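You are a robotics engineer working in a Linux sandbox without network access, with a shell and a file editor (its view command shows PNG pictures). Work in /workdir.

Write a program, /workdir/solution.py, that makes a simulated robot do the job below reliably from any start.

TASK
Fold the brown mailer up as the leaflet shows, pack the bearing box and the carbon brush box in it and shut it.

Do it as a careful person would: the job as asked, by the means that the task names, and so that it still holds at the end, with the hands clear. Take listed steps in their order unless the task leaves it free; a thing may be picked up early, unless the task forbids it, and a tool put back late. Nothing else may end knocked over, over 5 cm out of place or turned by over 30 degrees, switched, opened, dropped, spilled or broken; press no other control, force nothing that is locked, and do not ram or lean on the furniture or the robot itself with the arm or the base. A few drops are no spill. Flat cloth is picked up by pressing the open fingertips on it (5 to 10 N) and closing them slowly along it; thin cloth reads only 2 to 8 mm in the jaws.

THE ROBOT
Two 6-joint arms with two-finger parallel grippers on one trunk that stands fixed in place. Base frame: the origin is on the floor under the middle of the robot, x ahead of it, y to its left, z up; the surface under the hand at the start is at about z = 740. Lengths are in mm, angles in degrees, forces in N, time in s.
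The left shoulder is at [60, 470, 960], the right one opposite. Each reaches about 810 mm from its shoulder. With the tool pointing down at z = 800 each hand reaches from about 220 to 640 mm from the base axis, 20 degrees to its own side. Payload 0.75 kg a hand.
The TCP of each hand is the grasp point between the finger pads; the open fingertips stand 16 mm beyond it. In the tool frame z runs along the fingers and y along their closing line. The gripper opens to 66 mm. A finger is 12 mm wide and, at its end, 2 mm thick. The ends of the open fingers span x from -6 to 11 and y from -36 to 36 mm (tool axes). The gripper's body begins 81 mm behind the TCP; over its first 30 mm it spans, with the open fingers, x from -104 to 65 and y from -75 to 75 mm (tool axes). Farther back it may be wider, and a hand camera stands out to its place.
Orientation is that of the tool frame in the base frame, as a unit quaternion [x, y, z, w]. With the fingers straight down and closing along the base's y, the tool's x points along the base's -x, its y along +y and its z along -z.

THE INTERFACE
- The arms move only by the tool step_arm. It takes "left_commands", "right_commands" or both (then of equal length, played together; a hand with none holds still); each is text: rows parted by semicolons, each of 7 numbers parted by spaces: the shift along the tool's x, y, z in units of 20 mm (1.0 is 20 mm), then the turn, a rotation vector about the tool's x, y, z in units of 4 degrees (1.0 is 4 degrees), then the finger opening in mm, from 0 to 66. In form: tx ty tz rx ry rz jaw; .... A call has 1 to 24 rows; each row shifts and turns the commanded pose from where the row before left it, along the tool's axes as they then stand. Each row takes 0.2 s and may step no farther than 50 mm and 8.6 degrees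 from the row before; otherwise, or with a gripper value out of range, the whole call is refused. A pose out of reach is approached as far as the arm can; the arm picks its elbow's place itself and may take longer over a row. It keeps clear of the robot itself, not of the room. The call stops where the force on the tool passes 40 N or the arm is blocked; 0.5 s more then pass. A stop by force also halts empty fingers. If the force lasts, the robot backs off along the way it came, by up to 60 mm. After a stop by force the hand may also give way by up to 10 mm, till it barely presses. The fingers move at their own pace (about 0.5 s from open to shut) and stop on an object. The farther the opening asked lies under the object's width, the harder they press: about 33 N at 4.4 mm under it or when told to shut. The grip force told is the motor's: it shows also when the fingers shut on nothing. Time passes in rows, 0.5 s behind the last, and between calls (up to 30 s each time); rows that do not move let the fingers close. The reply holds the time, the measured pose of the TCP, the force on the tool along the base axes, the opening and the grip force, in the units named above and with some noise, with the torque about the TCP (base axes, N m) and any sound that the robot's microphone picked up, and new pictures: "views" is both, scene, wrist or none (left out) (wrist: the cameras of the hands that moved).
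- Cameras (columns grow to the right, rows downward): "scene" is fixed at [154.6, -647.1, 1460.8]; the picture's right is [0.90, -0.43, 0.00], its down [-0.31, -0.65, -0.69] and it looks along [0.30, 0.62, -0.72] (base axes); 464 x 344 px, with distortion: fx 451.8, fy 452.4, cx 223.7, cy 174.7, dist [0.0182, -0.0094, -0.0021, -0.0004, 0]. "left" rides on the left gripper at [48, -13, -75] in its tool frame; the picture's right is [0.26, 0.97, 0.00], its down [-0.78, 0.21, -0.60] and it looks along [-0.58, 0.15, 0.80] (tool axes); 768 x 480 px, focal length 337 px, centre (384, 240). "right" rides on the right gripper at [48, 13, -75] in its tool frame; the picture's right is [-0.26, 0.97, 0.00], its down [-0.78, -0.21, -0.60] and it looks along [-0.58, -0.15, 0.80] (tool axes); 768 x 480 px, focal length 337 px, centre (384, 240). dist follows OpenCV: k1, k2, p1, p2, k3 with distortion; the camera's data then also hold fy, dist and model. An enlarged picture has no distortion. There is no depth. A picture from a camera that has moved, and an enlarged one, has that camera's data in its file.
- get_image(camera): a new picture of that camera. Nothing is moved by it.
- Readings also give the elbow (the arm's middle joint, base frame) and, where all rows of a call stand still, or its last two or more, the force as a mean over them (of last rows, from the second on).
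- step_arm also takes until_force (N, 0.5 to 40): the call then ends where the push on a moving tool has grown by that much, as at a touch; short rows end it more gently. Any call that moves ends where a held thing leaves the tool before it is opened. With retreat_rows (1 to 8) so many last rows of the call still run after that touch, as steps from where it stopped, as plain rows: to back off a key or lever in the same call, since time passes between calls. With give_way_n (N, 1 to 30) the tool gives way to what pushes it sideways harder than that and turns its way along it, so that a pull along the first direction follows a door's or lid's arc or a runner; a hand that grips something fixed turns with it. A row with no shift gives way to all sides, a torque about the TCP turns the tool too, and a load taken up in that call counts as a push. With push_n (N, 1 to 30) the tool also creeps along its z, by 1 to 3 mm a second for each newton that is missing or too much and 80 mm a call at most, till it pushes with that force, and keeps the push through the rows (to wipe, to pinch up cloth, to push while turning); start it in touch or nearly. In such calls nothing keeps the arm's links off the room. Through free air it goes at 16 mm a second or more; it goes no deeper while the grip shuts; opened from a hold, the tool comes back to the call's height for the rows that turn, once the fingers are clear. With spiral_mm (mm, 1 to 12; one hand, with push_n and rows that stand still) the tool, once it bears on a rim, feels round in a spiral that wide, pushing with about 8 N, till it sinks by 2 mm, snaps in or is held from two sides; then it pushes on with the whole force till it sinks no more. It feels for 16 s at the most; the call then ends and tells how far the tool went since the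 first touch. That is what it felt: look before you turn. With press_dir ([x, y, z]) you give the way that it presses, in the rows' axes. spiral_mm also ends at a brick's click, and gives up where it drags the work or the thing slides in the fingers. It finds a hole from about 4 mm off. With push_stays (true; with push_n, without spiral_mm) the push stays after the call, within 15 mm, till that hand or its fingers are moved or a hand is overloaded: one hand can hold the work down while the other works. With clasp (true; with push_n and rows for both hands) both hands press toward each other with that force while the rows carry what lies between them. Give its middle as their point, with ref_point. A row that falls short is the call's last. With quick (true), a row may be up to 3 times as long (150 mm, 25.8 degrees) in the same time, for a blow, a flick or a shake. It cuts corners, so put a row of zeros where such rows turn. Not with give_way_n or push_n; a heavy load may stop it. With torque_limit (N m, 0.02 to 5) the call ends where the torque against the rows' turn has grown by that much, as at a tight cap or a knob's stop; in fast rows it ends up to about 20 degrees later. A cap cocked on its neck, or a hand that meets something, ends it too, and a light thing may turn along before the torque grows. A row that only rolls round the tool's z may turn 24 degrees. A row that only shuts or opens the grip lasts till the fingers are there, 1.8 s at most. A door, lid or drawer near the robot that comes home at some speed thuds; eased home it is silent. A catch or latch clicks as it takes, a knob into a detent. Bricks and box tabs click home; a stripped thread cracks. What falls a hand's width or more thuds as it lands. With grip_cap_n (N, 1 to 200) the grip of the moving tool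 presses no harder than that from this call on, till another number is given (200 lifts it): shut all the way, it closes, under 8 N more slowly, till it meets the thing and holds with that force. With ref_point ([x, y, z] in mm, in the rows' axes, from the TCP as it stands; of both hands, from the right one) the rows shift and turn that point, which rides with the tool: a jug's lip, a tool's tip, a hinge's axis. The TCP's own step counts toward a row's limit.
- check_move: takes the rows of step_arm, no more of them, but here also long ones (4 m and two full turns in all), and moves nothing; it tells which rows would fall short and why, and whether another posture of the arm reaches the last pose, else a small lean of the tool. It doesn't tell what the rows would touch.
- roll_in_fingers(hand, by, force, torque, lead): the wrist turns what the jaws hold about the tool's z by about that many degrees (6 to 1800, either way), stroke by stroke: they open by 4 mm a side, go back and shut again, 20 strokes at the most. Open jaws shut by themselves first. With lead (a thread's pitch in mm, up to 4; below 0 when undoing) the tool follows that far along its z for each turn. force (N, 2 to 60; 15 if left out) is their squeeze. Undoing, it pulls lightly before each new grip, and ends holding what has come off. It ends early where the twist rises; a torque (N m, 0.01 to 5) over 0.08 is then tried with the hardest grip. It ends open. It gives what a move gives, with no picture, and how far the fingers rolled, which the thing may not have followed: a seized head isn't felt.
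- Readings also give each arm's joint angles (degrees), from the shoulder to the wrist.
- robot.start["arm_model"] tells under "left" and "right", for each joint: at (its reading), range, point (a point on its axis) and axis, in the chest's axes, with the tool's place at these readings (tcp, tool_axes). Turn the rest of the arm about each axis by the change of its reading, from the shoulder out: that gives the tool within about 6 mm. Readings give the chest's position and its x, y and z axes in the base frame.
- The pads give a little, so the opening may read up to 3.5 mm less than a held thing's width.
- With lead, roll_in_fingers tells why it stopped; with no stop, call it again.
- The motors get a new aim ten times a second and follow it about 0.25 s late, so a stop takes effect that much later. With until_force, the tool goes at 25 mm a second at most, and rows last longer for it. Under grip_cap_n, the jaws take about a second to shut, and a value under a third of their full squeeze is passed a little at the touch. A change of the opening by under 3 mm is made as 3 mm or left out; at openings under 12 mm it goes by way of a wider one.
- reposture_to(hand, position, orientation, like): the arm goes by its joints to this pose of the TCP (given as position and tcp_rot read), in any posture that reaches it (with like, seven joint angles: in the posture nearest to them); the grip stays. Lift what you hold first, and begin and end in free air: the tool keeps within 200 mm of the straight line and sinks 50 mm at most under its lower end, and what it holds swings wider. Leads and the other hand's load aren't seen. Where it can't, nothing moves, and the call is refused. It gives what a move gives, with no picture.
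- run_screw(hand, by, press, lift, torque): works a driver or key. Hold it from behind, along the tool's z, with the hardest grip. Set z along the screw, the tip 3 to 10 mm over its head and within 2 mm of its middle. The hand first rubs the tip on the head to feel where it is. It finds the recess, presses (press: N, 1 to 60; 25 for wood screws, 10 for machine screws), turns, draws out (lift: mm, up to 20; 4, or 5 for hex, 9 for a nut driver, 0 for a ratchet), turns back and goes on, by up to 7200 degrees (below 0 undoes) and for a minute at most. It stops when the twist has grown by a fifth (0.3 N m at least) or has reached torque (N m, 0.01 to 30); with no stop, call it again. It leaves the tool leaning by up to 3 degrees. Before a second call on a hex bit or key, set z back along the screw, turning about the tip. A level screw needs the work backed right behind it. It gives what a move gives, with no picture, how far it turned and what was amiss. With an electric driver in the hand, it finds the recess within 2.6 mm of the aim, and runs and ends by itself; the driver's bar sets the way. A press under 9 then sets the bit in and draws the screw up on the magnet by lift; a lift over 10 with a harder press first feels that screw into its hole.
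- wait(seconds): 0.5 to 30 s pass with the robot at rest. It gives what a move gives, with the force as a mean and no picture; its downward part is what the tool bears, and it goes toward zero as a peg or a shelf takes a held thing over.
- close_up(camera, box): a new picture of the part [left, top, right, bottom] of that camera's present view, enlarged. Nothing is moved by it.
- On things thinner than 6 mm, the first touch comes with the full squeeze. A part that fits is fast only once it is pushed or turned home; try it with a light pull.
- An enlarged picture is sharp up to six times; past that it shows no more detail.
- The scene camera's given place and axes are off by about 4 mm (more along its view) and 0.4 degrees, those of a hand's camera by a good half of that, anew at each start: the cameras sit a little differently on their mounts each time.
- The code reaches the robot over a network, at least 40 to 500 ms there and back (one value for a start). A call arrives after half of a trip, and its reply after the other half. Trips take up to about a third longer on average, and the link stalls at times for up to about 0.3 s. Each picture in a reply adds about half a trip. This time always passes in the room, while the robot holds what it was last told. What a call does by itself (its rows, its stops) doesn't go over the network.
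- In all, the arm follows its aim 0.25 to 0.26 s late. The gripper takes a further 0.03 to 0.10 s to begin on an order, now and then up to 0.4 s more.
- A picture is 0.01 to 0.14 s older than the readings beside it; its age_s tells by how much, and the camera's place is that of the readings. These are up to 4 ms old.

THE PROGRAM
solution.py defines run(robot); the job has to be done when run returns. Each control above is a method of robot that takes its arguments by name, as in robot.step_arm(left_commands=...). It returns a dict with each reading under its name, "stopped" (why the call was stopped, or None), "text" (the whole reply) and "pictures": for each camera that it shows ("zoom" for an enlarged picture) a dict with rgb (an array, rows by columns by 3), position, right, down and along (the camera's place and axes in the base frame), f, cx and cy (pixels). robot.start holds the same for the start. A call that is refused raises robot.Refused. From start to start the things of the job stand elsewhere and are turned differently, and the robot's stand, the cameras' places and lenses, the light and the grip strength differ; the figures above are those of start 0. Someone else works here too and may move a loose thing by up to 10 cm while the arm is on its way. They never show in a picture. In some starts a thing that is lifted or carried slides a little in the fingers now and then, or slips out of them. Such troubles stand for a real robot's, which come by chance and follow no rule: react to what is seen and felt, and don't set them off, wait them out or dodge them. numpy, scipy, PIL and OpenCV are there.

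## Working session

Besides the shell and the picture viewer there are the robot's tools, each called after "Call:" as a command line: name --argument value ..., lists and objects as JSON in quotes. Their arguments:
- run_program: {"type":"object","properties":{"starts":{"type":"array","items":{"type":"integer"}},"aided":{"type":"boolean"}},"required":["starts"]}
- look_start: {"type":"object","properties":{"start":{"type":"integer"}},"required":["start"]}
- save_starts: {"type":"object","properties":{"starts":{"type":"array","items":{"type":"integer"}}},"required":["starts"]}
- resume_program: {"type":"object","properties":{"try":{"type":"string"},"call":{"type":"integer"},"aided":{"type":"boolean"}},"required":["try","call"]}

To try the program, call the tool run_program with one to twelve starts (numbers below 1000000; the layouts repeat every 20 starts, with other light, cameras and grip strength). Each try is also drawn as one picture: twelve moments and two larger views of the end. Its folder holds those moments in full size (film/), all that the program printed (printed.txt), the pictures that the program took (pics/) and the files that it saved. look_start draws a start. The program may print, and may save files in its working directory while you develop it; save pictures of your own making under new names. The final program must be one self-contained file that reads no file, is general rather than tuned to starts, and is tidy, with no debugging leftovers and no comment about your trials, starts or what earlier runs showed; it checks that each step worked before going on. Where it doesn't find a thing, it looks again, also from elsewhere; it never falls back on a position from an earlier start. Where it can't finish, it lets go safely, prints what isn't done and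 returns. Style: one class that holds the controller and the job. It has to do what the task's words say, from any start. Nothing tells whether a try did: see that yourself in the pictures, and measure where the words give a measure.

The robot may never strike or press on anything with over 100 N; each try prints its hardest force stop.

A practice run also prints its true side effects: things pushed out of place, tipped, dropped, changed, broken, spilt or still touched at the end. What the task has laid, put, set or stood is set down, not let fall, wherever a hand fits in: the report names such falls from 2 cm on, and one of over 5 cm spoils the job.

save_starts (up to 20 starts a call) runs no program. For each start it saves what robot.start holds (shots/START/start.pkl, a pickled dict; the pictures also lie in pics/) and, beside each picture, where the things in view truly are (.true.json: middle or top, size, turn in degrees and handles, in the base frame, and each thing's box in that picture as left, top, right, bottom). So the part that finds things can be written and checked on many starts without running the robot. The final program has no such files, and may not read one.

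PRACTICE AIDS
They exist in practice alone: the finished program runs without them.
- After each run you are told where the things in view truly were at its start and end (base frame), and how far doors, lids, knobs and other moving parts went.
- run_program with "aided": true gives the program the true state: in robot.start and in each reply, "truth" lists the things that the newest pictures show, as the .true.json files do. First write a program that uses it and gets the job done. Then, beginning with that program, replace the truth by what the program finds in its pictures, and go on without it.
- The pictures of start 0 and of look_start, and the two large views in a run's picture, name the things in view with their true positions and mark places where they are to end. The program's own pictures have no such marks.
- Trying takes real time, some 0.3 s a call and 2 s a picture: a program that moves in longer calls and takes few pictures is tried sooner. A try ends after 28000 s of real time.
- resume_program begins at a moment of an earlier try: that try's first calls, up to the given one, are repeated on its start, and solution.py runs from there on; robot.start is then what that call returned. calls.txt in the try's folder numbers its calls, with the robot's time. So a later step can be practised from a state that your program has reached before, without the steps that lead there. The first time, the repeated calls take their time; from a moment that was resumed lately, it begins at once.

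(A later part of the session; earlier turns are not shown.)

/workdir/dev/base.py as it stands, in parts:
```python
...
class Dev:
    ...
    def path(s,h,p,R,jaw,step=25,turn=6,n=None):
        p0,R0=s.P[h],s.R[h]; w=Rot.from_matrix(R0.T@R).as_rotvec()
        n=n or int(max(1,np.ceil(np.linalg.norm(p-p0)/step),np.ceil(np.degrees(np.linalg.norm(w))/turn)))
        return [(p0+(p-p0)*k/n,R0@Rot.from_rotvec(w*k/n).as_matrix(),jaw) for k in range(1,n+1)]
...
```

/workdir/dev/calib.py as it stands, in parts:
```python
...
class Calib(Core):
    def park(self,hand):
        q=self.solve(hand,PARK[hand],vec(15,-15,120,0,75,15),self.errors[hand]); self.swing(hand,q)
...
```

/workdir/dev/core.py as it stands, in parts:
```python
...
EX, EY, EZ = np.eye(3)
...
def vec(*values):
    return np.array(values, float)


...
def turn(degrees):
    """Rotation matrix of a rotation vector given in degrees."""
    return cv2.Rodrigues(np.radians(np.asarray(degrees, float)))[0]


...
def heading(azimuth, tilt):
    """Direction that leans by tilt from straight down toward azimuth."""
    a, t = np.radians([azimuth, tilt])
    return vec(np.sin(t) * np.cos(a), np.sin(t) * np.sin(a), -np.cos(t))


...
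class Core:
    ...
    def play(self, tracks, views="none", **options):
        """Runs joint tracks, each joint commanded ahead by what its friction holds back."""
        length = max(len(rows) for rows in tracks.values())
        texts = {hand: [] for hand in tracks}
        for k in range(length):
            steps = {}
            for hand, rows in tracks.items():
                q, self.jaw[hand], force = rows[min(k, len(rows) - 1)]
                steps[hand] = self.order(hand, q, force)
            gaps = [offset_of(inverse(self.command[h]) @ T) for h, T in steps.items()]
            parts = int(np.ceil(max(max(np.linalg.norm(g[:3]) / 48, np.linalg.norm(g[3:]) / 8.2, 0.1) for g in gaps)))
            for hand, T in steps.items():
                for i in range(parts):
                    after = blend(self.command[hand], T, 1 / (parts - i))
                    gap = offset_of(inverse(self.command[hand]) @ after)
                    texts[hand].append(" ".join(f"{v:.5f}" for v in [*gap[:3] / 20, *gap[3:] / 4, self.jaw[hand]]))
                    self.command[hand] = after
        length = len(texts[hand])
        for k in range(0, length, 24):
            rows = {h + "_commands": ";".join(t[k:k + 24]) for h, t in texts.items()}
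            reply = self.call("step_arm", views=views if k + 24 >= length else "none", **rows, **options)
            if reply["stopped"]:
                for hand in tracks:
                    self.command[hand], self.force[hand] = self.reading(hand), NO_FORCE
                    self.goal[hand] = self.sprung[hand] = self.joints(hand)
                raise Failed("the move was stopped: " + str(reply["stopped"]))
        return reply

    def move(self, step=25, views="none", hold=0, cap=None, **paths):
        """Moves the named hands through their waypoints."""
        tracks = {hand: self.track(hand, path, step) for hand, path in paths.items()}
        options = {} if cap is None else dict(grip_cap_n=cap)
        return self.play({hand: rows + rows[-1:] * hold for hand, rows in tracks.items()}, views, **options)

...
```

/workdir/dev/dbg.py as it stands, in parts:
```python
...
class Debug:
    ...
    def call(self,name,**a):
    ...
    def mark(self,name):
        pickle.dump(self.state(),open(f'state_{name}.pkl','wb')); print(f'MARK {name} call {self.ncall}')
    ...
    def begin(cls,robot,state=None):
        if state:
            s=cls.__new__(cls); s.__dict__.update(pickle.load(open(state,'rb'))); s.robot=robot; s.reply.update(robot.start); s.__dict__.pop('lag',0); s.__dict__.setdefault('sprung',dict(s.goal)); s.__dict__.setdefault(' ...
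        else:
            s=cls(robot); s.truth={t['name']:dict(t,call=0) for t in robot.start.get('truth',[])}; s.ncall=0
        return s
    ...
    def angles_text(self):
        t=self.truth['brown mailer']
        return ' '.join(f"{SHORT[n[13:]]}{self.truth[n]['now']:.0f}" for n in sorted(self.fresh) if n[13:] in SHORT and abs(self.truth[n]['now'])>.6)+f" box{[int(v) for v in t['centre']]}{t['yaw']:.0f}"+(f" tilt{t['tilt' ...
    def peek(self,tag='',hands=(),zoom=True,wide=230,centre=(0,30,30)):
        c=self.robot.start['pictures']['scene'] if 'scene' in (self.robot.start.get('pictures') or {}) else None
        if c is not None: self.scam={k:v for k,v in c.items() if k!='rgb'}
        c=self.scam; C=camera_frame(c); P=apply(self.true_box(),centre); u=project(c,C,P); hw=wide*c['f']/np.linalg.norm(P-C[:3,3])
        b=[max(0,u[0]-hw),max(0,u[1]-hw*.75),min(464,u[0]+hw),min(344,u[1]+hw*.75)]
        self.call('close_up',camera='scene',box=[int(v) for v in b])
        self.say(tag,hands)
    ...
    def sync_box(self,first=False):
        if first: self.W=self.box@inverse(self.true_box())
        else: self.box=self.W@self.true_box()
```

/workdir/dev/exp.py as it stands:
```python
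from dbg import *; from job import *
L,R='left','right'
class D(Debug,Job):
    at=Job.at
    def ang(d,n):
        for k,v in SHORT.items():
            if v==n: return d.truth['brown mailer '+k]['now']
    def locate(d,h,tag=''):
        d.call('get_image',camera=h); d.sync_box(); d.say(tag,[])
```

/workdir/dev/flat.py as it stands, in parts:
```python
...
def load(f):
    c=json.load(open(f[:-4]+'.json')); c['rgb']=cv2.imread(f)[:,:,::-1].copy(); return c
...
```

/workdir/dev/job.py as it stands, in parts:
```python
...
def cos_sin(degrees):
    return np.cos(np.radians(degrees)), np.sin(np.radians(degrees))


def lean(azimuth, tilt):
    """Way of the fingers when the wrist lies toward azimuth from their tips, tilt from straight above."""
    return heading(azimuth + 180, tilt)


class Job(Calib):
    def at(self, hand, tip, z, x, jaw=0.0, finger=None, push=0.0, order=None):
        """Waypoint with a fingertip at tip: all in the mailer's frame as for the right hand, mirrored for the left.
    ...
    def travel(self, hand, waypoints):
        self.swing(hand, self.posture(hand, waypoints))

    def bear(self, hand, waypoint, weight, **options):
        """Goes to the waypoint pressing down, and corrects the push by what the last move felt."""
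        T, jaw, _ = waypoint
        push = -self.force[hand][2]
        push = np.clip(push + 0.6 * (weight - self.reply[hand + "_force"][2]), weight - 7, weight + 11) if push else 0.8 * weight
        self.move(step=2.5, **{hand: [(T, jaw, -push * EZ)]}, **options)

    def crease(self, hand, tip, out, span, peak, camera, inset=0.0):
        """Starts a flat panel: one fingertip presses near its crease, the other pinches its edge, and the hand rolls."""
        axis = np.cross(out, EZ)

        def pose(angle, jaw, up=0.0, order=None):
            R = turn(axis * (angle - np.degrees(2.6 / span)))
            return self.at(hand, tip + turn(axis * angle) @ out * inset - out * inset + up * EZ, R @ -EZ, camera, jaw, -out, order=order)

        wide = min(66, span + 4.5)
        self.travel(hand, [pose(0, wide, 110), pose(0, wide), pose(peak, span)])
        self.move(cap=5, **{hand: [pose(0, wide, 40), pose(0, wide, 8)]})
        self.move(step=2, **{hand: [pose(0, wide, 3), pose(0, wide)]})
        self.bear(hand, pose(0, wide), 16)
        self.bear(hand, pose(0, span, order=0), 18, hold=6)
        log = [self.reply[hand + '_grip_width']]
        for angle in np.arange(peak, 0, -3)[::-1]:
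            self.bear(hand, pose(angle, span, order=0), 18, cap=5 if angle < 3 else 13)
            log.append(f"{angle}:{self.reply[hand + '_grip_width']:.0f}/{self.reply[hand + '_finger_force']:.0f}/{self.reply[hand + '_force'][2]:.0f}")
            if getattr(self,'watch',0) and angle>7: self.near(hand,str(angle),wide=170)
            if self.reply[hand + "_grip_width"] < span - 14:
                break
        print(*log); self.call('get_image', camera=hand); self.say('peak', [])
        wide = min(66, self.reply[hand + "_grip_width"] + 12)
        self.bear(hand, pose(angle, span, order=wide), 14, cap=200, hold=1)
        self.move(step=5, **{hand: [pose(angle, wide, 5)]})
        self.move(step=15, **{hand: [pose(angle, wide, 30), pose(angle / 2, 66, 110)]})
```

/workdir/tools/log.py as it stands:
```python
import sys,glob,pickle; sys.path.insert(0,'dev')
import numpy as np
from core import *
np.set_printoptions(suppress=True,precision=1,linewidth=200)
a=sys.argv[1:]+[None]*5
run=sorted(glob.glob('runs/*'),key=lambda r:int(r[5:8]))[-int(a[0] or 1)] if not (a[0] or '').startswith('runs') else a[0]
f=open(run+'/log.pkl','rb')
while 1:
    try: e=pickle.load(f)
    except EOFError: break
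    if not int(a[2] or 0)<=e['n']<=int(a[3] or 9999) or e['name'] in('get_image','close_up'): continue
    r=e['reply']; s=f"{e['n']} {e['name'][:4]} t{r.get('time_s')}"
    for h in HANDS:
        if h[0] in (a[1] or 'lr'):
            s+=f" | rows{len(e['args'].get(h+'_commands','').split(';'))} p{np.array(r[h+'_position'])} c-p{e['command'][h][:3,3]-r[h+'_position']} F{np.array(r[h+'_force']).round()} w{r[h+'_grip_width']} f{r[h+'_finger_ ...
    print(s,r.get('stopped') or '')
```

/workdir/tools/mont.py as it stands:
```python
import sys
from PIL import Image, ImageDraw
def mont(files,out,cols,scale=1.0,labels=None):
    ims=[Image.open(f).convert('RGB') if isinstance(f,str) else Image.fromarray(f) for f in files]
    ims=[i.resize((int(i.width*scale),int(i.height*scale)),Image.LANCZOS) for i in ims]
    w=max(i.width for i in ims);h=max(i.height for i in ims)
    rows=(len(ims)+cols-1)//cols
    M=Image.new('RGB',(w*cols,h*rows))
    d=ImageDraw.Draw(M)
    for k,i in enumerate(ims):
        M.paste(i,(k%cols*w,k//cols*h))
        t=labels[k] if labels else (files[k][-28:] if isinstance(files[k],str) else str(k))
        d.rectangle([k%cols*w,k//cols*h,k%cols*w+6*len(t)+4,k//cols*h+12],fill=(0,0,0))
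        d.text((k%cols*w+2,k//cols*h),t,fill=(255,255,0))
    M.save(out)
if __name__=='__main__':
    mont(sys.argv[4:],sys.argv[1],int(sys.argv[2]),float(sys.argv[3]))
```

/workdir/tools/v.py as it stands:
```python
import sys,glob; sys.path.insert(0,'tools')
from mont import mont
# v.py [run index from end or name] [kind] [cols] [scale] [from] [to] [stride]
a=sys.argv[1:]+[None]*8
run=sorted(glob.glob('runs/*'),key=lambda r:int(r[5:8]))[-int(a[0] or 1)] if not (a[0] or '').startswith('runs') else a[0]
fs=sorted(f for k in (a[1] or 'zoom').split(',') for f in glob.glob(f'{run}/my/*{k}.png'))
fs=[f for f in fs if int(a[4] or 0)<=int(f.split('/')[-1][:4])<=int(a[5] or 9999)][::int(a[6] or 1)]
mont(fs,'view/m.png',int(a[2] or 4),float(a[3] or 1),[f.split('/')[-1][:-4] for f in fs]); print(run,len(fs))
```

Call:
resume_program --try "runs/010_start17" --call 42 --aided true

```text
start 17: the program ran to its end; ended at 90 s after 24 calls; force stops 0; side effects: none; picture: runs/024_start17/film.png
truly, at the start (base frame, mm): brown mailer middle [345.0, 23.0, 741.0], turned -87.0 degrees; bearing box middle [443.0, 352.0, 749.0], turned 171.0 degrees; brown mailer inside top [349.0, 24.0, 743.0], turned -87.0 degrees; carbon brush box middle [431.0, -275.0, 748.0], turned 22.0 degrees; brown mailer right outer wall middle [352.0, -97.0, 741.0], turned to -0.0 degrees (shut 90.0, open 0.0); brown mailer right wall top middle [354.0, -128.0, 741.0], turned to 0.0 degrees (shut 90.0, open 0.0); brown mailer right inner wall middle [356.0, -159.0, 741.0], turned to 0.0 degrees (shut 90.0, open 0.0); brown mailer right front ear middle [269.0, -96.0, 741.0], turned to -0.0 degrees (shut 90.0, open 0.0); brown mailer right back ear middle [434.0,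 -86.0, 741.0], turned to 0.0 degrees (shut 90.0, open 0.0); brown mailer front wall middle [262.0, 19.0, 741.0], turned to 0.0 degrees (shut 90.0, open 0.0); brown mailer back wall middle [429.0, 28.0, 741.0], turned to -0.0 degrees (shut 90.0, open 0.0); brown mailer left inner wall middle [335.0, 205.0, 741.0], turned to 0.0 degrees (shut 90.0, open 0.0); brown mailer right lid wing middle [518.0, -69.0, 741.0], turned to 0.0 degrees (shut 90.0, open 0.0); brown mailer left wall top middle [337.0, 175.0, 741.0], turned to 0.0 degrees (shut 90.0, open 0.0); brown mailer left back ear middle [421.0, 143.0, 741.0], turned to 0.0 degrees (shut 90.0, open 0.0); brown mailer left outer wall middle [338.0, 144.0, 741.0], turned to -0.0 degrees (shut 90.0, open 0.0)
truly, at the end (base frame, mm): brown mailer middle [350.0, 27.0, 742.0], turned -87.0 degrees; bearing box middle [443.0, 352.0, 749.0], turned 171.0 degrees; brown mailer inside top [354.0, 27.0, 743.0], turned -87.0 degrees; carbon brush box middle [431.0, -275.0, 748.0], turned 22.0 degrees; brown mailer left back ear middle [426.0, 146.0, 743.0], turned to 0.1 degrees (shut 90.0, open 0.0); brown mailer left outer wall middle [344.0, 148.0, 742.0], turned to 0.0 degrees (shut 90.0, open 0.0); brown mailer left lid wing middle [512.0, 137.0, 748.0], turned to 0.0 degrees (shut 90.0, open 0.0); brown mailer back wall middle [434.0, 31.0, 743.0], turned to 3.5 degrees (shut 90.0, open 0.0); brown mailer lid middle [516.0, 35.0, 748.0], turned to -0.3 degrees (shut 90.0, open 0.0); black plug middle [310.0, -368.0, 770.0], turned -90.0 degrees; brown mailer left front ear middle [261.0, 137.0, 742.0], turned to 0.4 degrees (shut 90.0, open 0.0); green plug middle [348.0, -368.0, 770.0], turned -90.0 degrees;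 brown plug middle [386.0, -368.0, 770.0], turned -90.0 degrees; brown mailer front wall middle [266.0, 23.0, 742.0], turned to 0.0 degrees (shut 90.0, open 0.0); brown mailer tuck flap middle [594.0, 39.0, 752.0], turned to 0.0 degrees (shut 90.0, open 0.0); blue plug middle [424.0, -368.0, 770.0], turned -90.0 degrees
truly, parts that move: brown mailer right outer wall turns from 90 (shut) to 0 (open) degrees: -0 at the start, -0 to -0 on the way, -0 at the end; brown mailer right wall top turns from 90 (shut) to 0 (open) degrees: 0 at the start, 0 to 0 on the way, 0 at the end; brown mailer right inner wall turns from 90 (shut) to 0 (open) degrees: 0 at the start, 0 to 0 on the way, 0 at the end; brown mailer right front ear turns from 90 (shut) to 0 (open) degrees: -0 at the start, -0 to -0 on the way, -0 at the end; brown mailer right back ear turns from 90 (shut) to 0 (open) degrees: 0 at the start, 0 to 0 on the way, -0 at the end; brown mailer front wall turns from 90 (shut) to 0 (open) degrees: 0 at the start, 0 to 0 on the way, 0 at the end; brown mailer back wall turns from 90 (shut) to 0 (open) degrees: -0 at the start, -0 to 20 on the way, 3.5 at the end; brown mailer left inner wall turns from 90 (shut) to 0 (open) degrees: 0 at the start, 0 to 0 on the way, 0 at the end
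51 8 B8 lbe3 box[346, 23, 742]-87  l:(-103.1,50.1,3.3) F(6,8,16)
53 11 B12 lbe6 box[346, 24, 742]-86  l:(-103.4,49.8,3.5) F(6,6,16)
55 14 B14 lbe8 box[346, 24, 742]-86  l:(-103.5,49.7,3.5) F(5,7,17)
57 17 B18 lbe10 box[346, 24, 742]-86  l:(-103.6,49.3,3.5) F(7,7,16)
59 20 B2 box[347, 24, 742]-86  l:(-103.7,49.1,3.4) F(6,7,18)
61 23 B4 box[356, 28, 742]-88  l:(-105.1,36.5,-4.5) F(2,-4,19)
61.2 2:60/3/10 5:59/12/16 8:59/11/16 11:59/11/16 14:59/13/17 17:58/12/16 20:58/12/18 23:8/0/19
62 peak B4 box[356, 28, 742]-88 
66 back B4 box[350, 27, 742]-87
```

```bash
cd /workdir && python tools/v.py 1 zoom 3 0.62
```

```text
runs/024_start17 6
```

View /workdir/view/m.png

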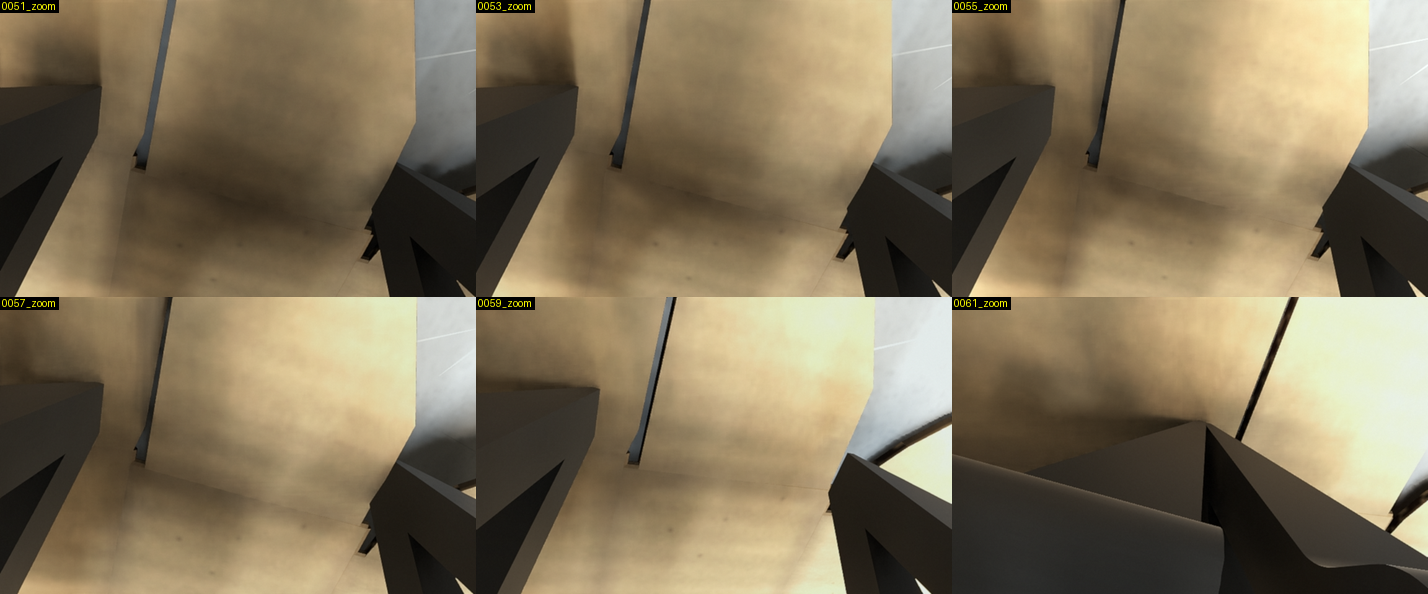

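```bash
cd /workdir && python - <<'E'
s=open('dev/job.py').read()
s=s.replace("camera, inset=0.0):","camera, inset=0.0, tilt=0.0, N=18, cap=13):")
s=s.replace("R = turn(axis * (angle - np.degrees(2.6 / span)))","R = turn(axis * (angle - np.degrees(2.6 / span))) @ turn(out * tilt)")
s=s.replace("out * inset + up * EZ, R @ -EZ, camera,","out * inset + (up + 5 * abs(cos_sin(tilt)[1])) * EZ, R @ -EZ, R @ camera,")
s=s.replace("order=0), 18, cap=5 if angle < 3 else 13)","order=0), N, cap=min(cap, 2 + 1.5 * angle))")
open('dev/job.py','w').write(s)
E
cat > solution.py <<'E'
import sys; sys.path.insert(0,'/workdir/dev')
from exp import *
def run(robot):
    d=D.begin(robot,'/workdir/runs/010_start17/state_cal.pkl')
    d.crease(L,vec(102,50,3),EY,58.5,50,EX,N=22,cap=22); d.locate(L,'back')
    d.crease(L,vec(163,0,3),EX,44.4,41,-EY,inset=8,N=18,cap=18); d.locate(L,'left')
    d.crease(L,vec(0,-49.5,3),-EY,53,50,EX,tilt=-20,N=22,cap=22); d.locate(L,'front'); d.park(L)
    d.crease(R,vec(163,0,3),EX,44.4,41,-EY,inset=8,N=18,cap=18); d.locate(R,'right'); d.park(R)
    d.peek(); d.mark('pre')
E
```

```text
(no output)
```

Call:
resume_program --try "runs/010_start17" --call 42 --aided true

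```text
start 17: the program crashed; ended at 142 s after 55 calls; force stops 0; side effects: none; picture: runs/025_start17/film.png
truly, at the start (base frame, mm): brown mailer middle [345.0, 23.0, 741.0], turned -87.0 degrees; bearing box middle [443.0, 352.0, 749.0], turned 171.0 degrees; brown mailer inside top [349.0, 24.0, 743.0], turned -87.0 degrees; carbon brush box middle [431.0, -275.0, 748.0], turned 22.0 degrees; brown mailer right outer wall middle [352.0, -97.0, 741.0], turned to -0.0 degrees (shut 90.0, open 0.0); brown mailer right wall top middle [354.0, -128.0, 741.0], turned to 0.0 degrees (shut 90.0, open 0.0); brown mailer right inner wall middle [356.0, -159.0, 741.0], turned to 0.0 degrees (shut 90.0, open 0.0); brown mailer right front ear middle [269.0, -96.0, 741.0], turned to -0.0 degrees (shut 90.0, open 0.0); brown mailer right back ear middle [434.0, -86.0, 741.0], turned to 0.0 degrees (shut 90.0, open 0.0); brown mailer front wall middle [262.0, 19.0, 741.0], turned to 0.0 degrees (shut 90.0, open 0.0); brown mailer back wall middle [429.0, 28.0, 741.0], turned to -0.0 degrees (shut 90.0, open 0.0); brown mailer left inner wall middle [335.0, 205.0, 741.0], turned to 0.0 degrees (shut 90.0, open 0.0); brown mailer right lid wing middle [518.0, -69.0, 741.0], turned to 0.0 degrees (shut 90.0, open 0.0); brown mailer left wall top middle [337.0, 175.0, 741.0], turned to 0.0 degrees (shut 90.0, open 0.0); brown mailer left back ear middle [421.0, 143.0, 741.0], turned to 0.0 degrees (shut 90.0, open 0.0); brown mailer left outer wall middle [338.0, 144.0, 741.0], turned to -0.0 degrees (shut 90.0, open 0.0)
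truly, at the end (base frame, mm): brown mailer middle [422.0, 127.0, 742.0], turned -1.0 degrees; bearing box middle [443.0, 352.0, 749.0], turned 171.0 degrees; brown mailer inside top [422.0, 130.0, 743.0], turned -1.0 degrees; carbon brush box middle [431.0, -275.0, 748.0], turned 22.0 degrees; black plug middle [310.0, -368.0, 770.0], turned -90.0 degrees; green plug middle [348.0, -368.0, 770.0], turned -90.0 degrees; brown plug middle [386.0, -368.0, 770.0], turned -90.0 degrees; brown mailer tuck flap middle [429.0, 366.0, 787.0], turned to -0.0 degrees (shut 90.0, open 0.0); blue plug middle [424.0, -368.0, 770.0], turned -90.0 degrees; brown mailer lid middle [427.0, 290.0, 768.0], turned to -1.0 degrees (shut 90.0, open 0.0); folded work shorts middle [412.0, 587.0, 764.0], turned -89.0 degrees; folded work shorts middle [403.0, 582.0, 748.0], turned -91.0 degrees; brown mailer back wall middle [424.0, 210.0, 748.0], turned to 14.6 degrees (shut 90.0, open 0.0); brown mailer right lid wing middle [529.0, 288.0, 769.0], turned to 0.1 degrees (shut 90.0, open 0.0); brown mailer left outer wall middle [301.0, 130.0, 742.0], turned to 0.2 degrees (shut 90.0, open 0.0); brown mailer left inner wall middle [240.0, 131.0, 742.0], turned to 0.0 degrees (shut 90.0, open 0.0)
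truly, parts that move: brown mailer right outer wall turns from 90 (shut) to 0 (open) degrees: -0 at the start, -0 to 0.7 on the way, 0.4 at the end; brown mailer right wall top turns from 90 (shut) to 0 (open) degrees: 0 at the start, -0.5 to 0 on the way, -0.4 at the end; brown mailer right inner wall turns from 90 (shut) to 0 (open) degrees: 0 at the start, -0.4 to 0 on the way, -0.4 at the end; brown mailer right front ear turns from 90 (shut) to 0 (open) degrees: -0 at the start, -0 to 0.7 on the way, 0.6 at the end; brown mailer right back ear turns from 90 (shut) to 0 (open) degrees: 0 at the start, 0 to 0.4 on the way, 0.4 at the end; brown mailer front wall turns from 90 (shut) to 0 (open) degrees: 0 at the start, 0 to 11.6 on the way, 0.1 at the end; brown mailer back wall turns from 90 (shut) to 0 (open) degrees: -0 at the start, -0.6 to 44.3 on the way, 14.6 at the end; brown mailer left inner wall turns from 90 (shut) to 0 (open) degrees: 0 at the start, 0 to 0.1 on the way, 0 at the end
61.5 2:59/6/12 5:59/8/16 8:59/12/19 11:58/16/20 14:11/21/23
53 peak  box[345, 24, 742]-86 
57 back lbe-3 lo-4 box[337, 22, 839]-86 tilt8 
45.8 2:46/4/15 5:46/8/15 8:46/12/15 11:45/16/16 14:45/16/16 17:45/17/18 20:45/16/17 23:45/16/18 26:45/16/18 29:45/16/18 32:45/16/20 35:45/16/18 38:45/16/19 41:45/16/17
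77 peak B44 lbe2 lo1 box[426, 121, 741]-2 
81 left B13 lbe-1 L-1 box[425, 120, 742]-2 
53.2 2:53/3/15 5:52/10/18 8:52/13/20 11:51/16/19 14:0/16/24
92 peak B14 L-1 ro1 box[422, 119, 742]-2 
96 front B15 L-1 box[422, 127, 742]-1 
Traceback (most recent call last):
  File "solution.py", line 8, in run
    d.crease(R,vec(163,0,3),EX,44.4,41,-EY,inset=8,N=18,cap=18); d.locate(R,'right'); d.park(R)
    ~~~~~~~~^^^^^^^^^^^^^^^^^^^^^^^^^^^^^^^^^^^^^^^^^^^^^^^^^^^
  File "/workdir/dev/job.py", line 64, in crease
    self.travel(hand, [pose(0, wide, 110), pose(0, wide), pose(peak, span)])
    ~~~~~~~~~~~^^^^^^^^^^^^^^^^^^^^^^^^^^^^^^^^^^^^^^^^^^^^^^^^^^^^^^^^^^^^^
  File "/workdir/dev/job.py", line 46, in travel
    self.swing(hand, self.posture(hand, waypoints))
                     ~~~~~~~~~~~~^^^^^^^^^^^^^^^^^
  File "/workdir/dev/job.py", line 42, in posture
    raise Failed(f"the {hand} hand can't reach its work")
core.Failed: the right hand can't reach its work
```

```bash
cd /workdir && python - <<'E'
s=open('dev/job.py').read()
s=s.replace("pose(0, span, order=0), 18, hold=6)","pose(0, span, order=span - 8), 18, hold=3)")
s=s.replace("pose(angle, span, order=0), N, cap=min(cap, 2 + 1.5 * angle))","pose(angle, span, order=span - 8), N, cap=min(cap, 2 + 1.5 * angle))")
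s=s.replace("""if self.reply[hand + "_grip_width"] < span - 14:""","""if self.reply[hand + "_finger_force"] < 2 and angle > 4:""")
open('dev/job.py','w').write(s)
E
cat > solution.py <<'E'
import sys; sys.path.insert(0,'/workdir/dev')
from exp import *
def run(robot):
    d=D.begin(robot,'/workdir/runs/010_start17/state_cal.pkl')
    d.crease(L,vec(102,50,3),EY,58.5,50,EX,N=24,cap=17); d.locate(L,'back')
    d.crease(L,vec(163,0,3),EX,44.4,41,-EY,inset=8,N=22,cap=17); d.locate(L,'left')
    d.crease(L,vec(0,-49.5,3),-EY,53,50,EX,tilt=-20,N=24,cap=17); d.locate(L,'front'); d.park(L)
    d.crease(R,vec(163,0,3),EX,44.4,41,-EY,inset=8,N=22,cap=17); d.locate(R,'right'); d.park(R)
    d.peek(); d.mark('pre')
E
```

```text
(no output)
```

Call:
resume_program --try "runs/010_start17" --call 42 --aided true

```text
start 17: the program ran to its end; ended at 161 s after 69 calls; force stops 0; side effects: none; picture: runs/026_start17/film.png
truly, at the start (base frame, mm): brown mailer middle [345.0, 23.0, 741.0], turned -87.0 degrees; bearing box middle [443.0, 352.0, 749.0], turned 171.0 degrees; brown mailer inside top [349.0, 24.0, 743.0], turned -87.0 degrees; carbon brush box middle [431.0, -275.0, 748.0], turned 22.0 degrees; brown mailer right outer wall middle [352.0, -97.0, 741.0], turned to -0.0 degrees (shut 90.0, open 0.0); brown mailer right wall top middle [354.0, -128.0, 741.0], turned to 0.0 degrees (shut 90.0, open 0.0); brown mailer right inner wall middle [356.0, -159.0, 741.0], turned to 0.0 degrees (shut 90.0, open 0.0); brown mailer right front ear middle [269.0, -96.0, 741.0], turned to -0.0 degrees (shut 90.0, open 0.0); brown mailer right back ear middle [434.0, -86.0, 741.0], turned to 0.0 degrees (shut 90.0, open 0.0); brown mailer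 front wall middle [262.0, 19.0, 741.0], turned to 0.0 degrees (shut 90.0, open 0.0); brown mailer back wall middle [429.0, 28.0, 741.0], turned to -0.0 degrees (shut 90.0, open 0.0); brown mailer left inner wall middle [335.0, 205.0, 741.0], turned to 0.0 degrees (shut 90.0, open 0.0); brown mailer right lid wing middle [518.0, -69.0, 741.0], turned to 0.0 degrees (shut 90.0, open 0.0); brown mailer left wall top middle [337.0, 175.0, 741.0], turned to 0.0 degrees (shut 90.0, open 0.0); brown mailer left back ear middle [421.0, 143.0, 741.0], turned to 0.0 degrees (shut 90.0, open 0.0); brown mailer left outer wall middle [338.0, 144.0, 741.0], turned to -0.0 degrees (shut 90.0, open 0.0)
truly, at the end (base frame, mm): brown mailer middle [347.0, 21.0, 743.0], turned -86.0 degrees; bearing box middle [443.0, 352.0, 749.0], turned 171.0 degrees; brown mailer inside top [351.0, 21.0, 744.0], turned -86.0 degrees; carbon brush box middle [431.0, -275.0, 748.0], turned 22.0 degrees; black plug middle [310.0, -368.0, 770.0], turned -90.0 degrees; green plug middle [348.0, -368.0, 770.0], turned -90.0 degrees; brown plug middle [386.0, -368.0, 770.0], turned -90.0 degrees; blue plug middle [424.0, -368.0, 770.0], turned -90.0 degrees; folded work shorts middle [412.0, 587.0, 764.0], turned -89.0 degrees; folded work shorts middle [403.0, 582.0, 748.0], turned -91.0 degrees; brown mailer right inner wall middle [361.0, -161.0, 745.0], turned to 6.4 degrees (shut 90.0, open 0.0); brown mailer right wall top middle [359.0, -131.0, 742.0], turned to -1.4 degrees (shut 90.0, open 0.0); brown mailer right front ear middle [273.0, -100.0, 744.0], turned to 0.0 degrees (shut 90.0, open 0.0); brown mailer right outer wall middle [356.0, -100.0, 743.0], turned to -0.2 degrees (shut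 90.0, open 0.0); brown mailer right back ear middle [438.0, -88.0, 744.0], turned to 0.0 degrees (shut 90.0, open 0.0)
truly, parts that move: brown mailer right outer wall turns from 90 (shut) to 0 (open) degrees: -0 at the start, -0.9 to 0.1 on the way, -0.2 at the end; brown mailer right wall top turns from 90 (shut) to 0 (open) degrees: 0 at the start, -3 to 0.3 on the way, -1.4 at the end; brown mailer right inner wall turns from 90 (shut) to 0 (open) degrees: 0 at the start, 0 to 26.6 on the way, 6.4 at the end; brown mailer right front ear turns from 90 (shut) to 0 (open) degrees: -0 at the start, -0 to -0 on the way, 0 at the end; brown mailer right back ear turns from 90 (shut) to 0 (open) degrees: 0 at the start, 0 to 0 on the way, 0 at the end; brown mailer front wall turns from 90 (shut) to 0 (open) degrees: 0 at the start, 0 to 1 on the way, 0.2 at the end; brown mailer back wall turns from 90 (shut) to 0 (open) degrees: -0 at the start, -0 to 28.8 on the way, 6.8 at the end; brown mailer left inner wall turns from 90 (shut) to 0 (open) degrees: 0 at the start, 0 to 0.6 on the way, 0.4 at the end
61.5 2:59/6/12 5:59/8/17 8:59/12/20 11:56/10/21 14:55/10/23 17:55/10/22 20:55/10/25 23:55/8/22 26:54/8/23 29:54/8/25 32:47/0/22
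59 peak B6 L-2 box[344, 24, 742]-86 
63 back B6 L-2 box[343, 24, 742]-86 
40.8 2:41/6/16 5:37/0/14
71 peak L-2 box[343, 25, 742]-86 
75 left B6 L-2 box[344, 21, 742]-86 
51.5 2:51/3/18 5:46/0/20
83 peak B6 L-2 box[343, 21, 741]-86 
87 front B6 L-2 box[346, 20, 742]-86 
44.0 2:44/5/15 5:44/8/16 8:44/12/20 11:44/21/20 14:44/20/21 17:44/20/21 20:44/21/23 23:44/20/22 26:44/20/23 29:43/20/22 32:34/0/18
105 peak B7 ri4 ro-1 rt-3 box[346, 16, 742]-86 
109 right B7 ri6 rt-1 box[347, 21, 743]-86 tilt1 
111  ri6 rt-1 box[347, 21, 743]-86 tilt1 
MARK pre call 111
```

```bash
cd /workdir && python - <<'E'
s=open('dev/job.py').read()
i=s.index('    def crease(')
s=s[:i]+'''    def crease(self, hand, edge, out, length, span, peak, camera, tilt=0.0, N=20, cap=11, drop=3.0):
        """Starts a flat panel: one fingertip presses inside its crease, the other pinches its edge, and the hand rolls."""
        axis, tip = np.cross(out, EZ), edge - span * out + (3 + 5 * abs(cos_sin(tilt)[1])) * EZ

        def pose(angle, jaw=None, up=0.0):
            c, s = cos_sin(angle)
            along, rise = span - length + length * c, length * s - drop
            R = turn(axis * np.degrees(np.arctan2(rise, along))) @ turn(out * tilt)
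            width = np.hypot(along, rise)
            return self.at(hand, tip + up * EZ, R @ -EZ, R @ camera, jaw or width, -out, order=jaw or width - 8)

        wide = min(66, span + 5)
        self.travel(hand, [pose(0, wide, 110), pose(0, wide), pose(peak)])
        self.move(cap=5, **{hand: [pose(0, wide, 40), pose(0, wide, 8)]})
        self.move(step=2, **{hand: [pose(0, wide, 3), pose(0, wide)]})
        for attempt in range(4):
            self.bear(hand, pose(0, wide), 16)
            self.bear(hand, pose(0), 18, hold=5, cap=6)
            log = [self.reply[hand + '_grip_width']]
            for angle in np.arange(peak, 0, -4)[::-1]:
                self.bear(hand, pose(angle), N, cap=min(cap, 4 + 1.5 * angle))
                log.append(f"{angle}:{self.reply[hand + '_grip_width']:.0f}/{self.reply[hand + '_finger_force']:.0f}/{self.reply[hand + '_force'][2]:.0f}")
                if self.reply[hand + "_finger_force"] < 2 and angle > 4:
                    break
            held = self.reply[hand + "_finger_force"] > 2
            self.call('get_image', camera=hand); print(*log[:3], '..', *log[-3:], self.angles_text())
            self.bear(hand, pose(angle, 66), 14, hold=1)
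            if held:
                break
        self.move(step=5, cap=200, **{hand: [pose(angle, 66, 5)]})
        self.move(step=15, **{hand: [pose(angle, 66, 30), pose(angle / 2, 66, 110)]})
'''
open('dev/job.py','w').write(s)
E
cat > solution.py <<'E'
import sys; sys.path.insert(0,'/workdir/dev')
from exp import *
def run(robot):
    d=D.begin(robot,'/workdir/runs/010_start17/state_cal.pkl')
    d.crease(L,vec(102,108.3,0),EY,52,61,50,EX); d.locate(L,'back')
    d.crease(L,vec(207.4,0,0),EX,57,63,42,-EY); d.locate(L,'left')
    d.crease(L,vec(72,-111.4,0),-EY,55,63,50,EX); d.locate(L,'front'); d.park(L)
    d.crease(R,vec(207.4,0,0),EX,57,63,42,-EY); d.locate(R,'right'); d.park(R)
    d.peek(); d.mark('pre')
E
```

```text
(no output)
```

Call:
resume_program --try "runs/010_start17" --call 42 --aided true

```text
start 17: the program ran to its end; ended at 216 s after 108 calls; force stops 0; side effects: none; picture: runs/027_start17/film.png
truly, at the start (base frame, mm): brown mailer middle [345.0, 23.0, 741.0], turned -87.0 degrees; bearing box middle [443.0, 352.0, 749.0], turned 171.0 degrees; brown mailer inside top [349.0, 24.0, 743.0], turned -87.0 degrees; carbon brush box middle [431.0, -275.0, 748.0], turned 22.0 degrees; brown mailer right outer wall middle [352.0, -97.0, 741.0], turned to -0.0 degrees (shut 90.0, open 0.0); brown mailer right wall top middle [354.0, -128.0, 741.0], turned to 0.0 degrees (shut 90.0, open 0.0); brown mailer right inner wall middle [356.0, -159.0, 741.0], turned to 0.0 degrees (shut 90.0, open 0.0); brown mailer right front ear middle [269.0, -96.0, 741.0], turned to -0.0 degrees (shut 90.0, open 0.0); brown mailer right back ear middle [434.0, -86.0, 741.0], turned to 0.0 degrees (shut 90.0, open 0.0);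 brown mailer front wall middle [262.0, 19.0, 741.0], turned to 0.0 degrees (shut 90.0, open 0.0); brown mailer back wall middle [429.0, 28.0, 741.0], turned to -0.0 degrees (shut 90.0, open 0.0); brown mailer left inner wall middle [335.0, 205.0, 741.0], turned to 0.0 degrees (shut 90.0, open 0.0); brown mailer right lid wing middle [518.0, -69.0, 741.0], turned to 0.0 degrees (shut 90.0, open 0.0); brown mailer left wall top middle [337.0, 175.0, 741.0], turned to 0.0 degrees (shut 90.0, open 0.0); brown mailer left back ear middle [421.0, 143.0, 741.0], turned to 0.0 degrees (shut 90.0, open 0.0); brown mailer left outer wall middle [338.0, 144.0, 741.0], turned to -0.0 degrees (shut 90.0, open 0.0)
truly, at the end (base frame, mm): brown mailer middle [342.0, 26.0, 742.0], turned -86.0 degrees; bearing box middle [443.0, 352.0, 749.0], turned 171.0 degrees; brown mailer inside top [346.0, 27.0, 743.0], turned -86.0 degrees; carbon brush box middle [431.0, -275.0, 748.0], turned 22.0 degrees; black plug middle [310.0, -368.0, 770.0], turned -90.0 degrees; green plug middle [348.0, -368.0, 770.0], turned -90.0 degrees; brown plug middle [386.0, -368.0, 770.0], turned -90.0 degrees; blue plug middle [424.0, -368.0, 770.0], turned -90.0 degrees; folded work shorts middle [412.0, 587.0, 764.0], turned -89.0 degrees; folded work shorts middle [403.0, 582.0, 748.0], turned -91.0 degrees; brown mailer right inner wall middle [357.0, -155.0, 747.0], turned to 12.4 degrees (shut 90.0, open 0.0); brown mailer left outer wall middle [333.0, 147.0, 741.0], turned to -0.0 degrees (shut 90.0, open 0.0); brown mailer left front ear middle [251.0, 134.0, 742.0], turned to 1.3 degrees (shut 90.0, open 0.0); brown mailer left back ear middle [415.0, 147.0, 748.0], turned to 0.2 degrees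 (shut 90.0, open 0.0); brown mailer right wall top middle [354.0, -125.0, 742.0], turned to 0.2 degrees (shut 90.0, open 0.0); brown mailer right front ear middle [269.0, -94.0, 742.0], turned to -0.0 degrees (shut 90.0, open 0.0)
truly, parts that move: brown mailer right outer wall turns from 90 (shut) to 0 (open) degrees: -0 at the start, -0.2 to -0 on the way, -0 at the end; brown mailer right wall top turns from 90 (shut) to 0 (open) degrees: 0 at the start, 0 to 13.5 on the way, 0.2 at the end; brown mailer right inner wall turns from 90 (shut) to 0 (open) degrees: 0 at the start, -0.1 to 34.9 on the way, 12.4 at the end; brown mailer right front ear turns from 90 (shut) to 0 (open) degrees: -0 at the start, -0 to -0 on the way, -0 at the end; brown mailer right back ear turns from 90 (shut) to 0 (open) degrees: 0 at the start, 0 to 0 on the way, -0 at the end; brown mailer front wall turns from 90 (shut) to 0 (open) degrees: 0 at the start, 0 to 0 on the way, 0 at the end; brown mailer back wall turns from 90 (shut) to 0 (open) degrees: -0 at the start, -0 to 43.2 on the way, 13.6 at the end; brown mailer left inner wall turns from 90 (shut) to 0 (open) degrees: 0 at the start, 0 to 36.4 on the way, 13.6 at the end
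59.0 2:59/7/14 6:59/10/18 .. 14:58/9/18 18:58/10/17 22:50/0/21  box[345, 24, 742]-86
58.5 2:55/1/17 6:54/5/19 .. 42:52/6/18 46:52/5/26 50:50/6/21 B43 lbe8 lo2 box[341, 26, 744]-85 tilt1
75 back B13 L-1 box[339, 26, 742]-86 
59.0 2:59/8/16 6:58/8/17 .. 34:56/8/20 38:56/9/21 42:55/10/20 B13 li36 lt6 L-1 box[339, 26, 742]-86
96 left B13 li14 L-1 box[341, 24, 742]-85 
56.8 2:57/0/-0 6:57/0/0 .. 56.8 2:57/0/-0 6:57/0/0 B13 lfe1 box[341, 24, 742]-85
54.8 2:55/0/-0 6:55/0/1 .. 54.8 2:55/0/-0 6:55/0/1 B13 lfe1 box[341, 24, 742]-85
54.8 2:55/0/1 6:55/0/1 .. 54.8 2:55/0/1 6:55/0/1 B13 lfe1 box[341, 24, 742]-85
56.8 2:57/0/1 6:57/0/1 .. 56.8 2:57/0/1 6:57/0/1 B13 lfe1 box[341, 24, 742]-85
126 front B13 lfe1 box[341, 24, 742]-85 
61.5 2:62/6/16 6:61/9/17 .. 34:57/8/21 38:55/8/21 42:55/8/21 B13 L-1 ri35 rt7 box[341, 23, 742]-85
148 right B14 ri12 box[342, 26, 742]-86 
150  lfe1 ri12 box[342, 26, 742]-86 
MARK pre call 150
```

```bash
cd /workdir && python tools/log.py 1 l 97 108; python - <<'E'
import pickle
f=open('/workdir/runs/027_start17/log.pkl','rb')
while 1:
    e=pickle.load(f)
    if e['n'] in (99,100): print(e['reply']['text'][:700])
    if e['n']>100: break
E
```

```text
97 repo t143.6 | rows1 p[254.4  81.1 865.3] c-p[ 83.4 114.2  27.6] F[-1.  2.  0.] w65.8 f0.1 
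98 step t145.4 | rows5 p[253.9  82.5 771.1] c-p[ 1.  -0.8 -7.2] F[1. 0. 1.] w65.8 f0.0 
99 step t147.2 | rows5 p[253.1  82.7 770. ] c-p[  1.8  -1.  -14.1] F[-1. -0.  1.] w65.8 f0.0 
100 step t148.1 | rows3 p[253.1  82.8 769.8] c-p[ -2.5   5.3 -22.5] F[-1. -0.  2.] w65.8 f0.1 
101 step t149.6 | rows7 p[253.2  82.9 769. ] c-p[ -3.7  11.3 -28.2] F[-0. -0.  1.] w56.8 f0.1 
102 step t150.8 | rows2 p[252.8  85.4 765.8] c-p[ -3.4  10.2 -30.3] F[-1.  4. -0.] w56.8 f0.1 
103 step t152.2 | rows3 p[253.6  85.5 767.3] c-p[ -2.8  10.5 -30.1] F[-3.  3.  0.] w56.8 f0.0 
105 step t153.8 | rows2 p[252.1  82.6 767.7] c-p[ -0.6   2.7 -14.4] F[-1.  2. -2.] w65.8 f0.2 
106 step t155.3 | rows4 p[250.1  84.4 762.9] c-p[ -2.9   6.6 -16.6] F[ 2. -4. -2.] w65.8 f0.0 
107 step t156.9 | rows6 p[250.7  84.7 762.8] c-p[ -2.4  13.1 -28.2] F[ 0. -3.  0.] w54.8 f0.1 
108 step t158.1 | rows2 p[250.4  85.  764.6] c-p[ -1.   10.6 -29.1] F[-1.  3. -0.] w54.8 f0.1 
time_s: 147.2
left_position: [253.1, 82.7, 770.0]
left_tcp_rot: [0.688, 0.724, 0.041, 0.025]
left_force: [-1.0, -0.1, 0.8]
left_torque: [0.12, -0.03, 0.01]
left_grip_width: 65.8
left_finger_force: 0.0
left_joint angles: [66.0, 33.3, 0.0, 100.9, -7.7, 45.3, -15.6]
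left_elbow: [147.0, 274.0, 1178.1]
right_position: [309.6, -401.8, 984.2]
right_tcp_rot: [0.0, 0.999, -0.024, 0.026]
right_force: [0.4, 0.4, -0.3]
right_torque: [-0.02, 0.03, 0.02]
right_grip_width: 66.0
right_finger_force: 0.1
right_joint angles: [18.1, -18.3, 0.0, 123.7, -3.8, 72.7, 19.1]
right_elbow: [24.0, -482.0, 1264.0]
left joints allow a turn about the tool's z of: [150.0, -190.0]
chest position: [0.1, -0.2, 960.0]
chest axe
time_s: 148.1
left_position: [253.1, 82.8, 769.8]
left_tcp_rot: [0.688, 0.724, 0.041, 0.025]
left_force: [-1.1, -0.4, 2.4]
left_torque: [0.09, 0.0, 0.04]
left_grip_width: 65.8
left_finger_force: 0.1
left_joint angles: [66.0, 33.3, 0.0, 100.9, -7.7, 45.3, -15.6]
left_elbow: [147.0, 274.0, 1178.1]
left hand out of reach, approached as far as the arm can: row 1 (row 1: the arm would meet the robot's body; short by 4.0 mm and 1.0 degrees)
right_position: [309.6, -401.8, 984.3]
right_tcp_rot: [0.0, 0.999, -0.024, 0.026]
right_force: [0.1, 0.2, 0.1]
right_torque: [0.0, 0.06, 0.01]
right_grip_width: 66.0
right_finger_force: 0.1
right_joint angles: [18.1, -18.3, 0.0, 123.7, -3.8, 72.7, 19.1]
right_e
```

```bash
cd /workdir
python - <<'E'
s=open('dev/core.py').read()
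s=s.replace('''            if reply["stopped"]:
                for hand in tracks:''','''            if "out of reach" in reply["text"]:
                print("SHORT", [l for l in reply["text"].split("\\n") if "out of reach" in l][0][:200])
            if reply["stopped"]:
                for hand in tracks:''')
open('dev/core.py','w').write(s)
E
cat >> dev/job.py <<'E'

    def hold(self, hand, x, y, azimuth=-35, tilt=42, weight=20):
        """Holds the mailer down with the shut fingertips."""
        z, side = lean(azimuth, tilt), heading(azimuth, 90)
        low = 3 + 5 * cos_sin(tilt)[1]
        above = [self.at(hand, vec(x, y, low) - z * d + EZ * up, z, side) for d, up in ((60, 50), (0, 12), (0, 0))]
        self.travel(hand, above)
        self.move(cap=200, **{hand: above[:2]})
        self.move(step=4, **{hand: above[2:]})
        for _ in range(3):
            self.bear(hand, above[2], weight)
            if abs(self.reply[hand + "_force"][2] - weight) < 3:
                break
        self.__dict__.setdefault('holding', {})[hand] = above[::-1]

    def let_go(self, hand):
        back = self.holding.pop(hand)
        self.move(step=5, **{hand: back[:2]})
        self.move(**{hand: back[2:]})


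def between(keys, parts):
    """Rows of numbers that pass evenly through the keys."""
    keys = np.array(keys, float)
    return [a + (b - a) * (i + 1) / parts for a, b in zip(keys, keys[1:]) for i in range(parts)]
E
cat > solution.py <<'E'
import sys; sys.path.insert(0,'/workdir/dev')
from exp import *
def run(robot):
    d=D.begin(robot,'/workdir/runs/027_start17/state_pre.pkl')
    d.hold(R,125,-12); d.peek('held',[R])
    def p(th,r,X,az,tilt,off=3.5):
        c,s=cos_sin(th); return d.at(L,vec(X,56.5+r*c+off*s,1.5+r*s-off*c),lean(az,tilt),heading(az,90))
    K=[(5.5,115,119,10,50),(20,112,116,15,58),(35,95,100,22,66),(50,80,80,28,68),(70,68,55,30,65),(95,58,40,30,55),(125,48,35,20,45),(145,45,35,10,40),(160,45,35,0,35)]
    ap=[d.at(L,vec(190,171,100),lean(10,50),heading(10,90)),p(5.5,115,165,10,50),p(*K[0])]
    d.travel(L,ap+[p(*k) for k in K]); d.move(left=ap[:2]); d.move(left=ap[2:],step=10); d.peek('in',[L])
    for a,b in zip(K,K[1:]):
        d.move(left=[p(*k) for k in between([a,b],4)],step=8); d.peek(str(b[0]),[L,R])
    d.move(left=[p(*k) for k in between([K[-1],(125,48,35,20,45),(95,58,40,30,55),(60,62,45,30,62)],4)],step=12); d.peek('rest',[L])
    d.move(left=[p(60,70,190,30,55),d.at(L,vec(230,100,150),lean(10,50),heading(10,90))]); d.park(L); d.let_go(R); d.park(R); d.peek('end'); d.sync_box(); d.mark('back')
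E
```

```text
(no output)
```

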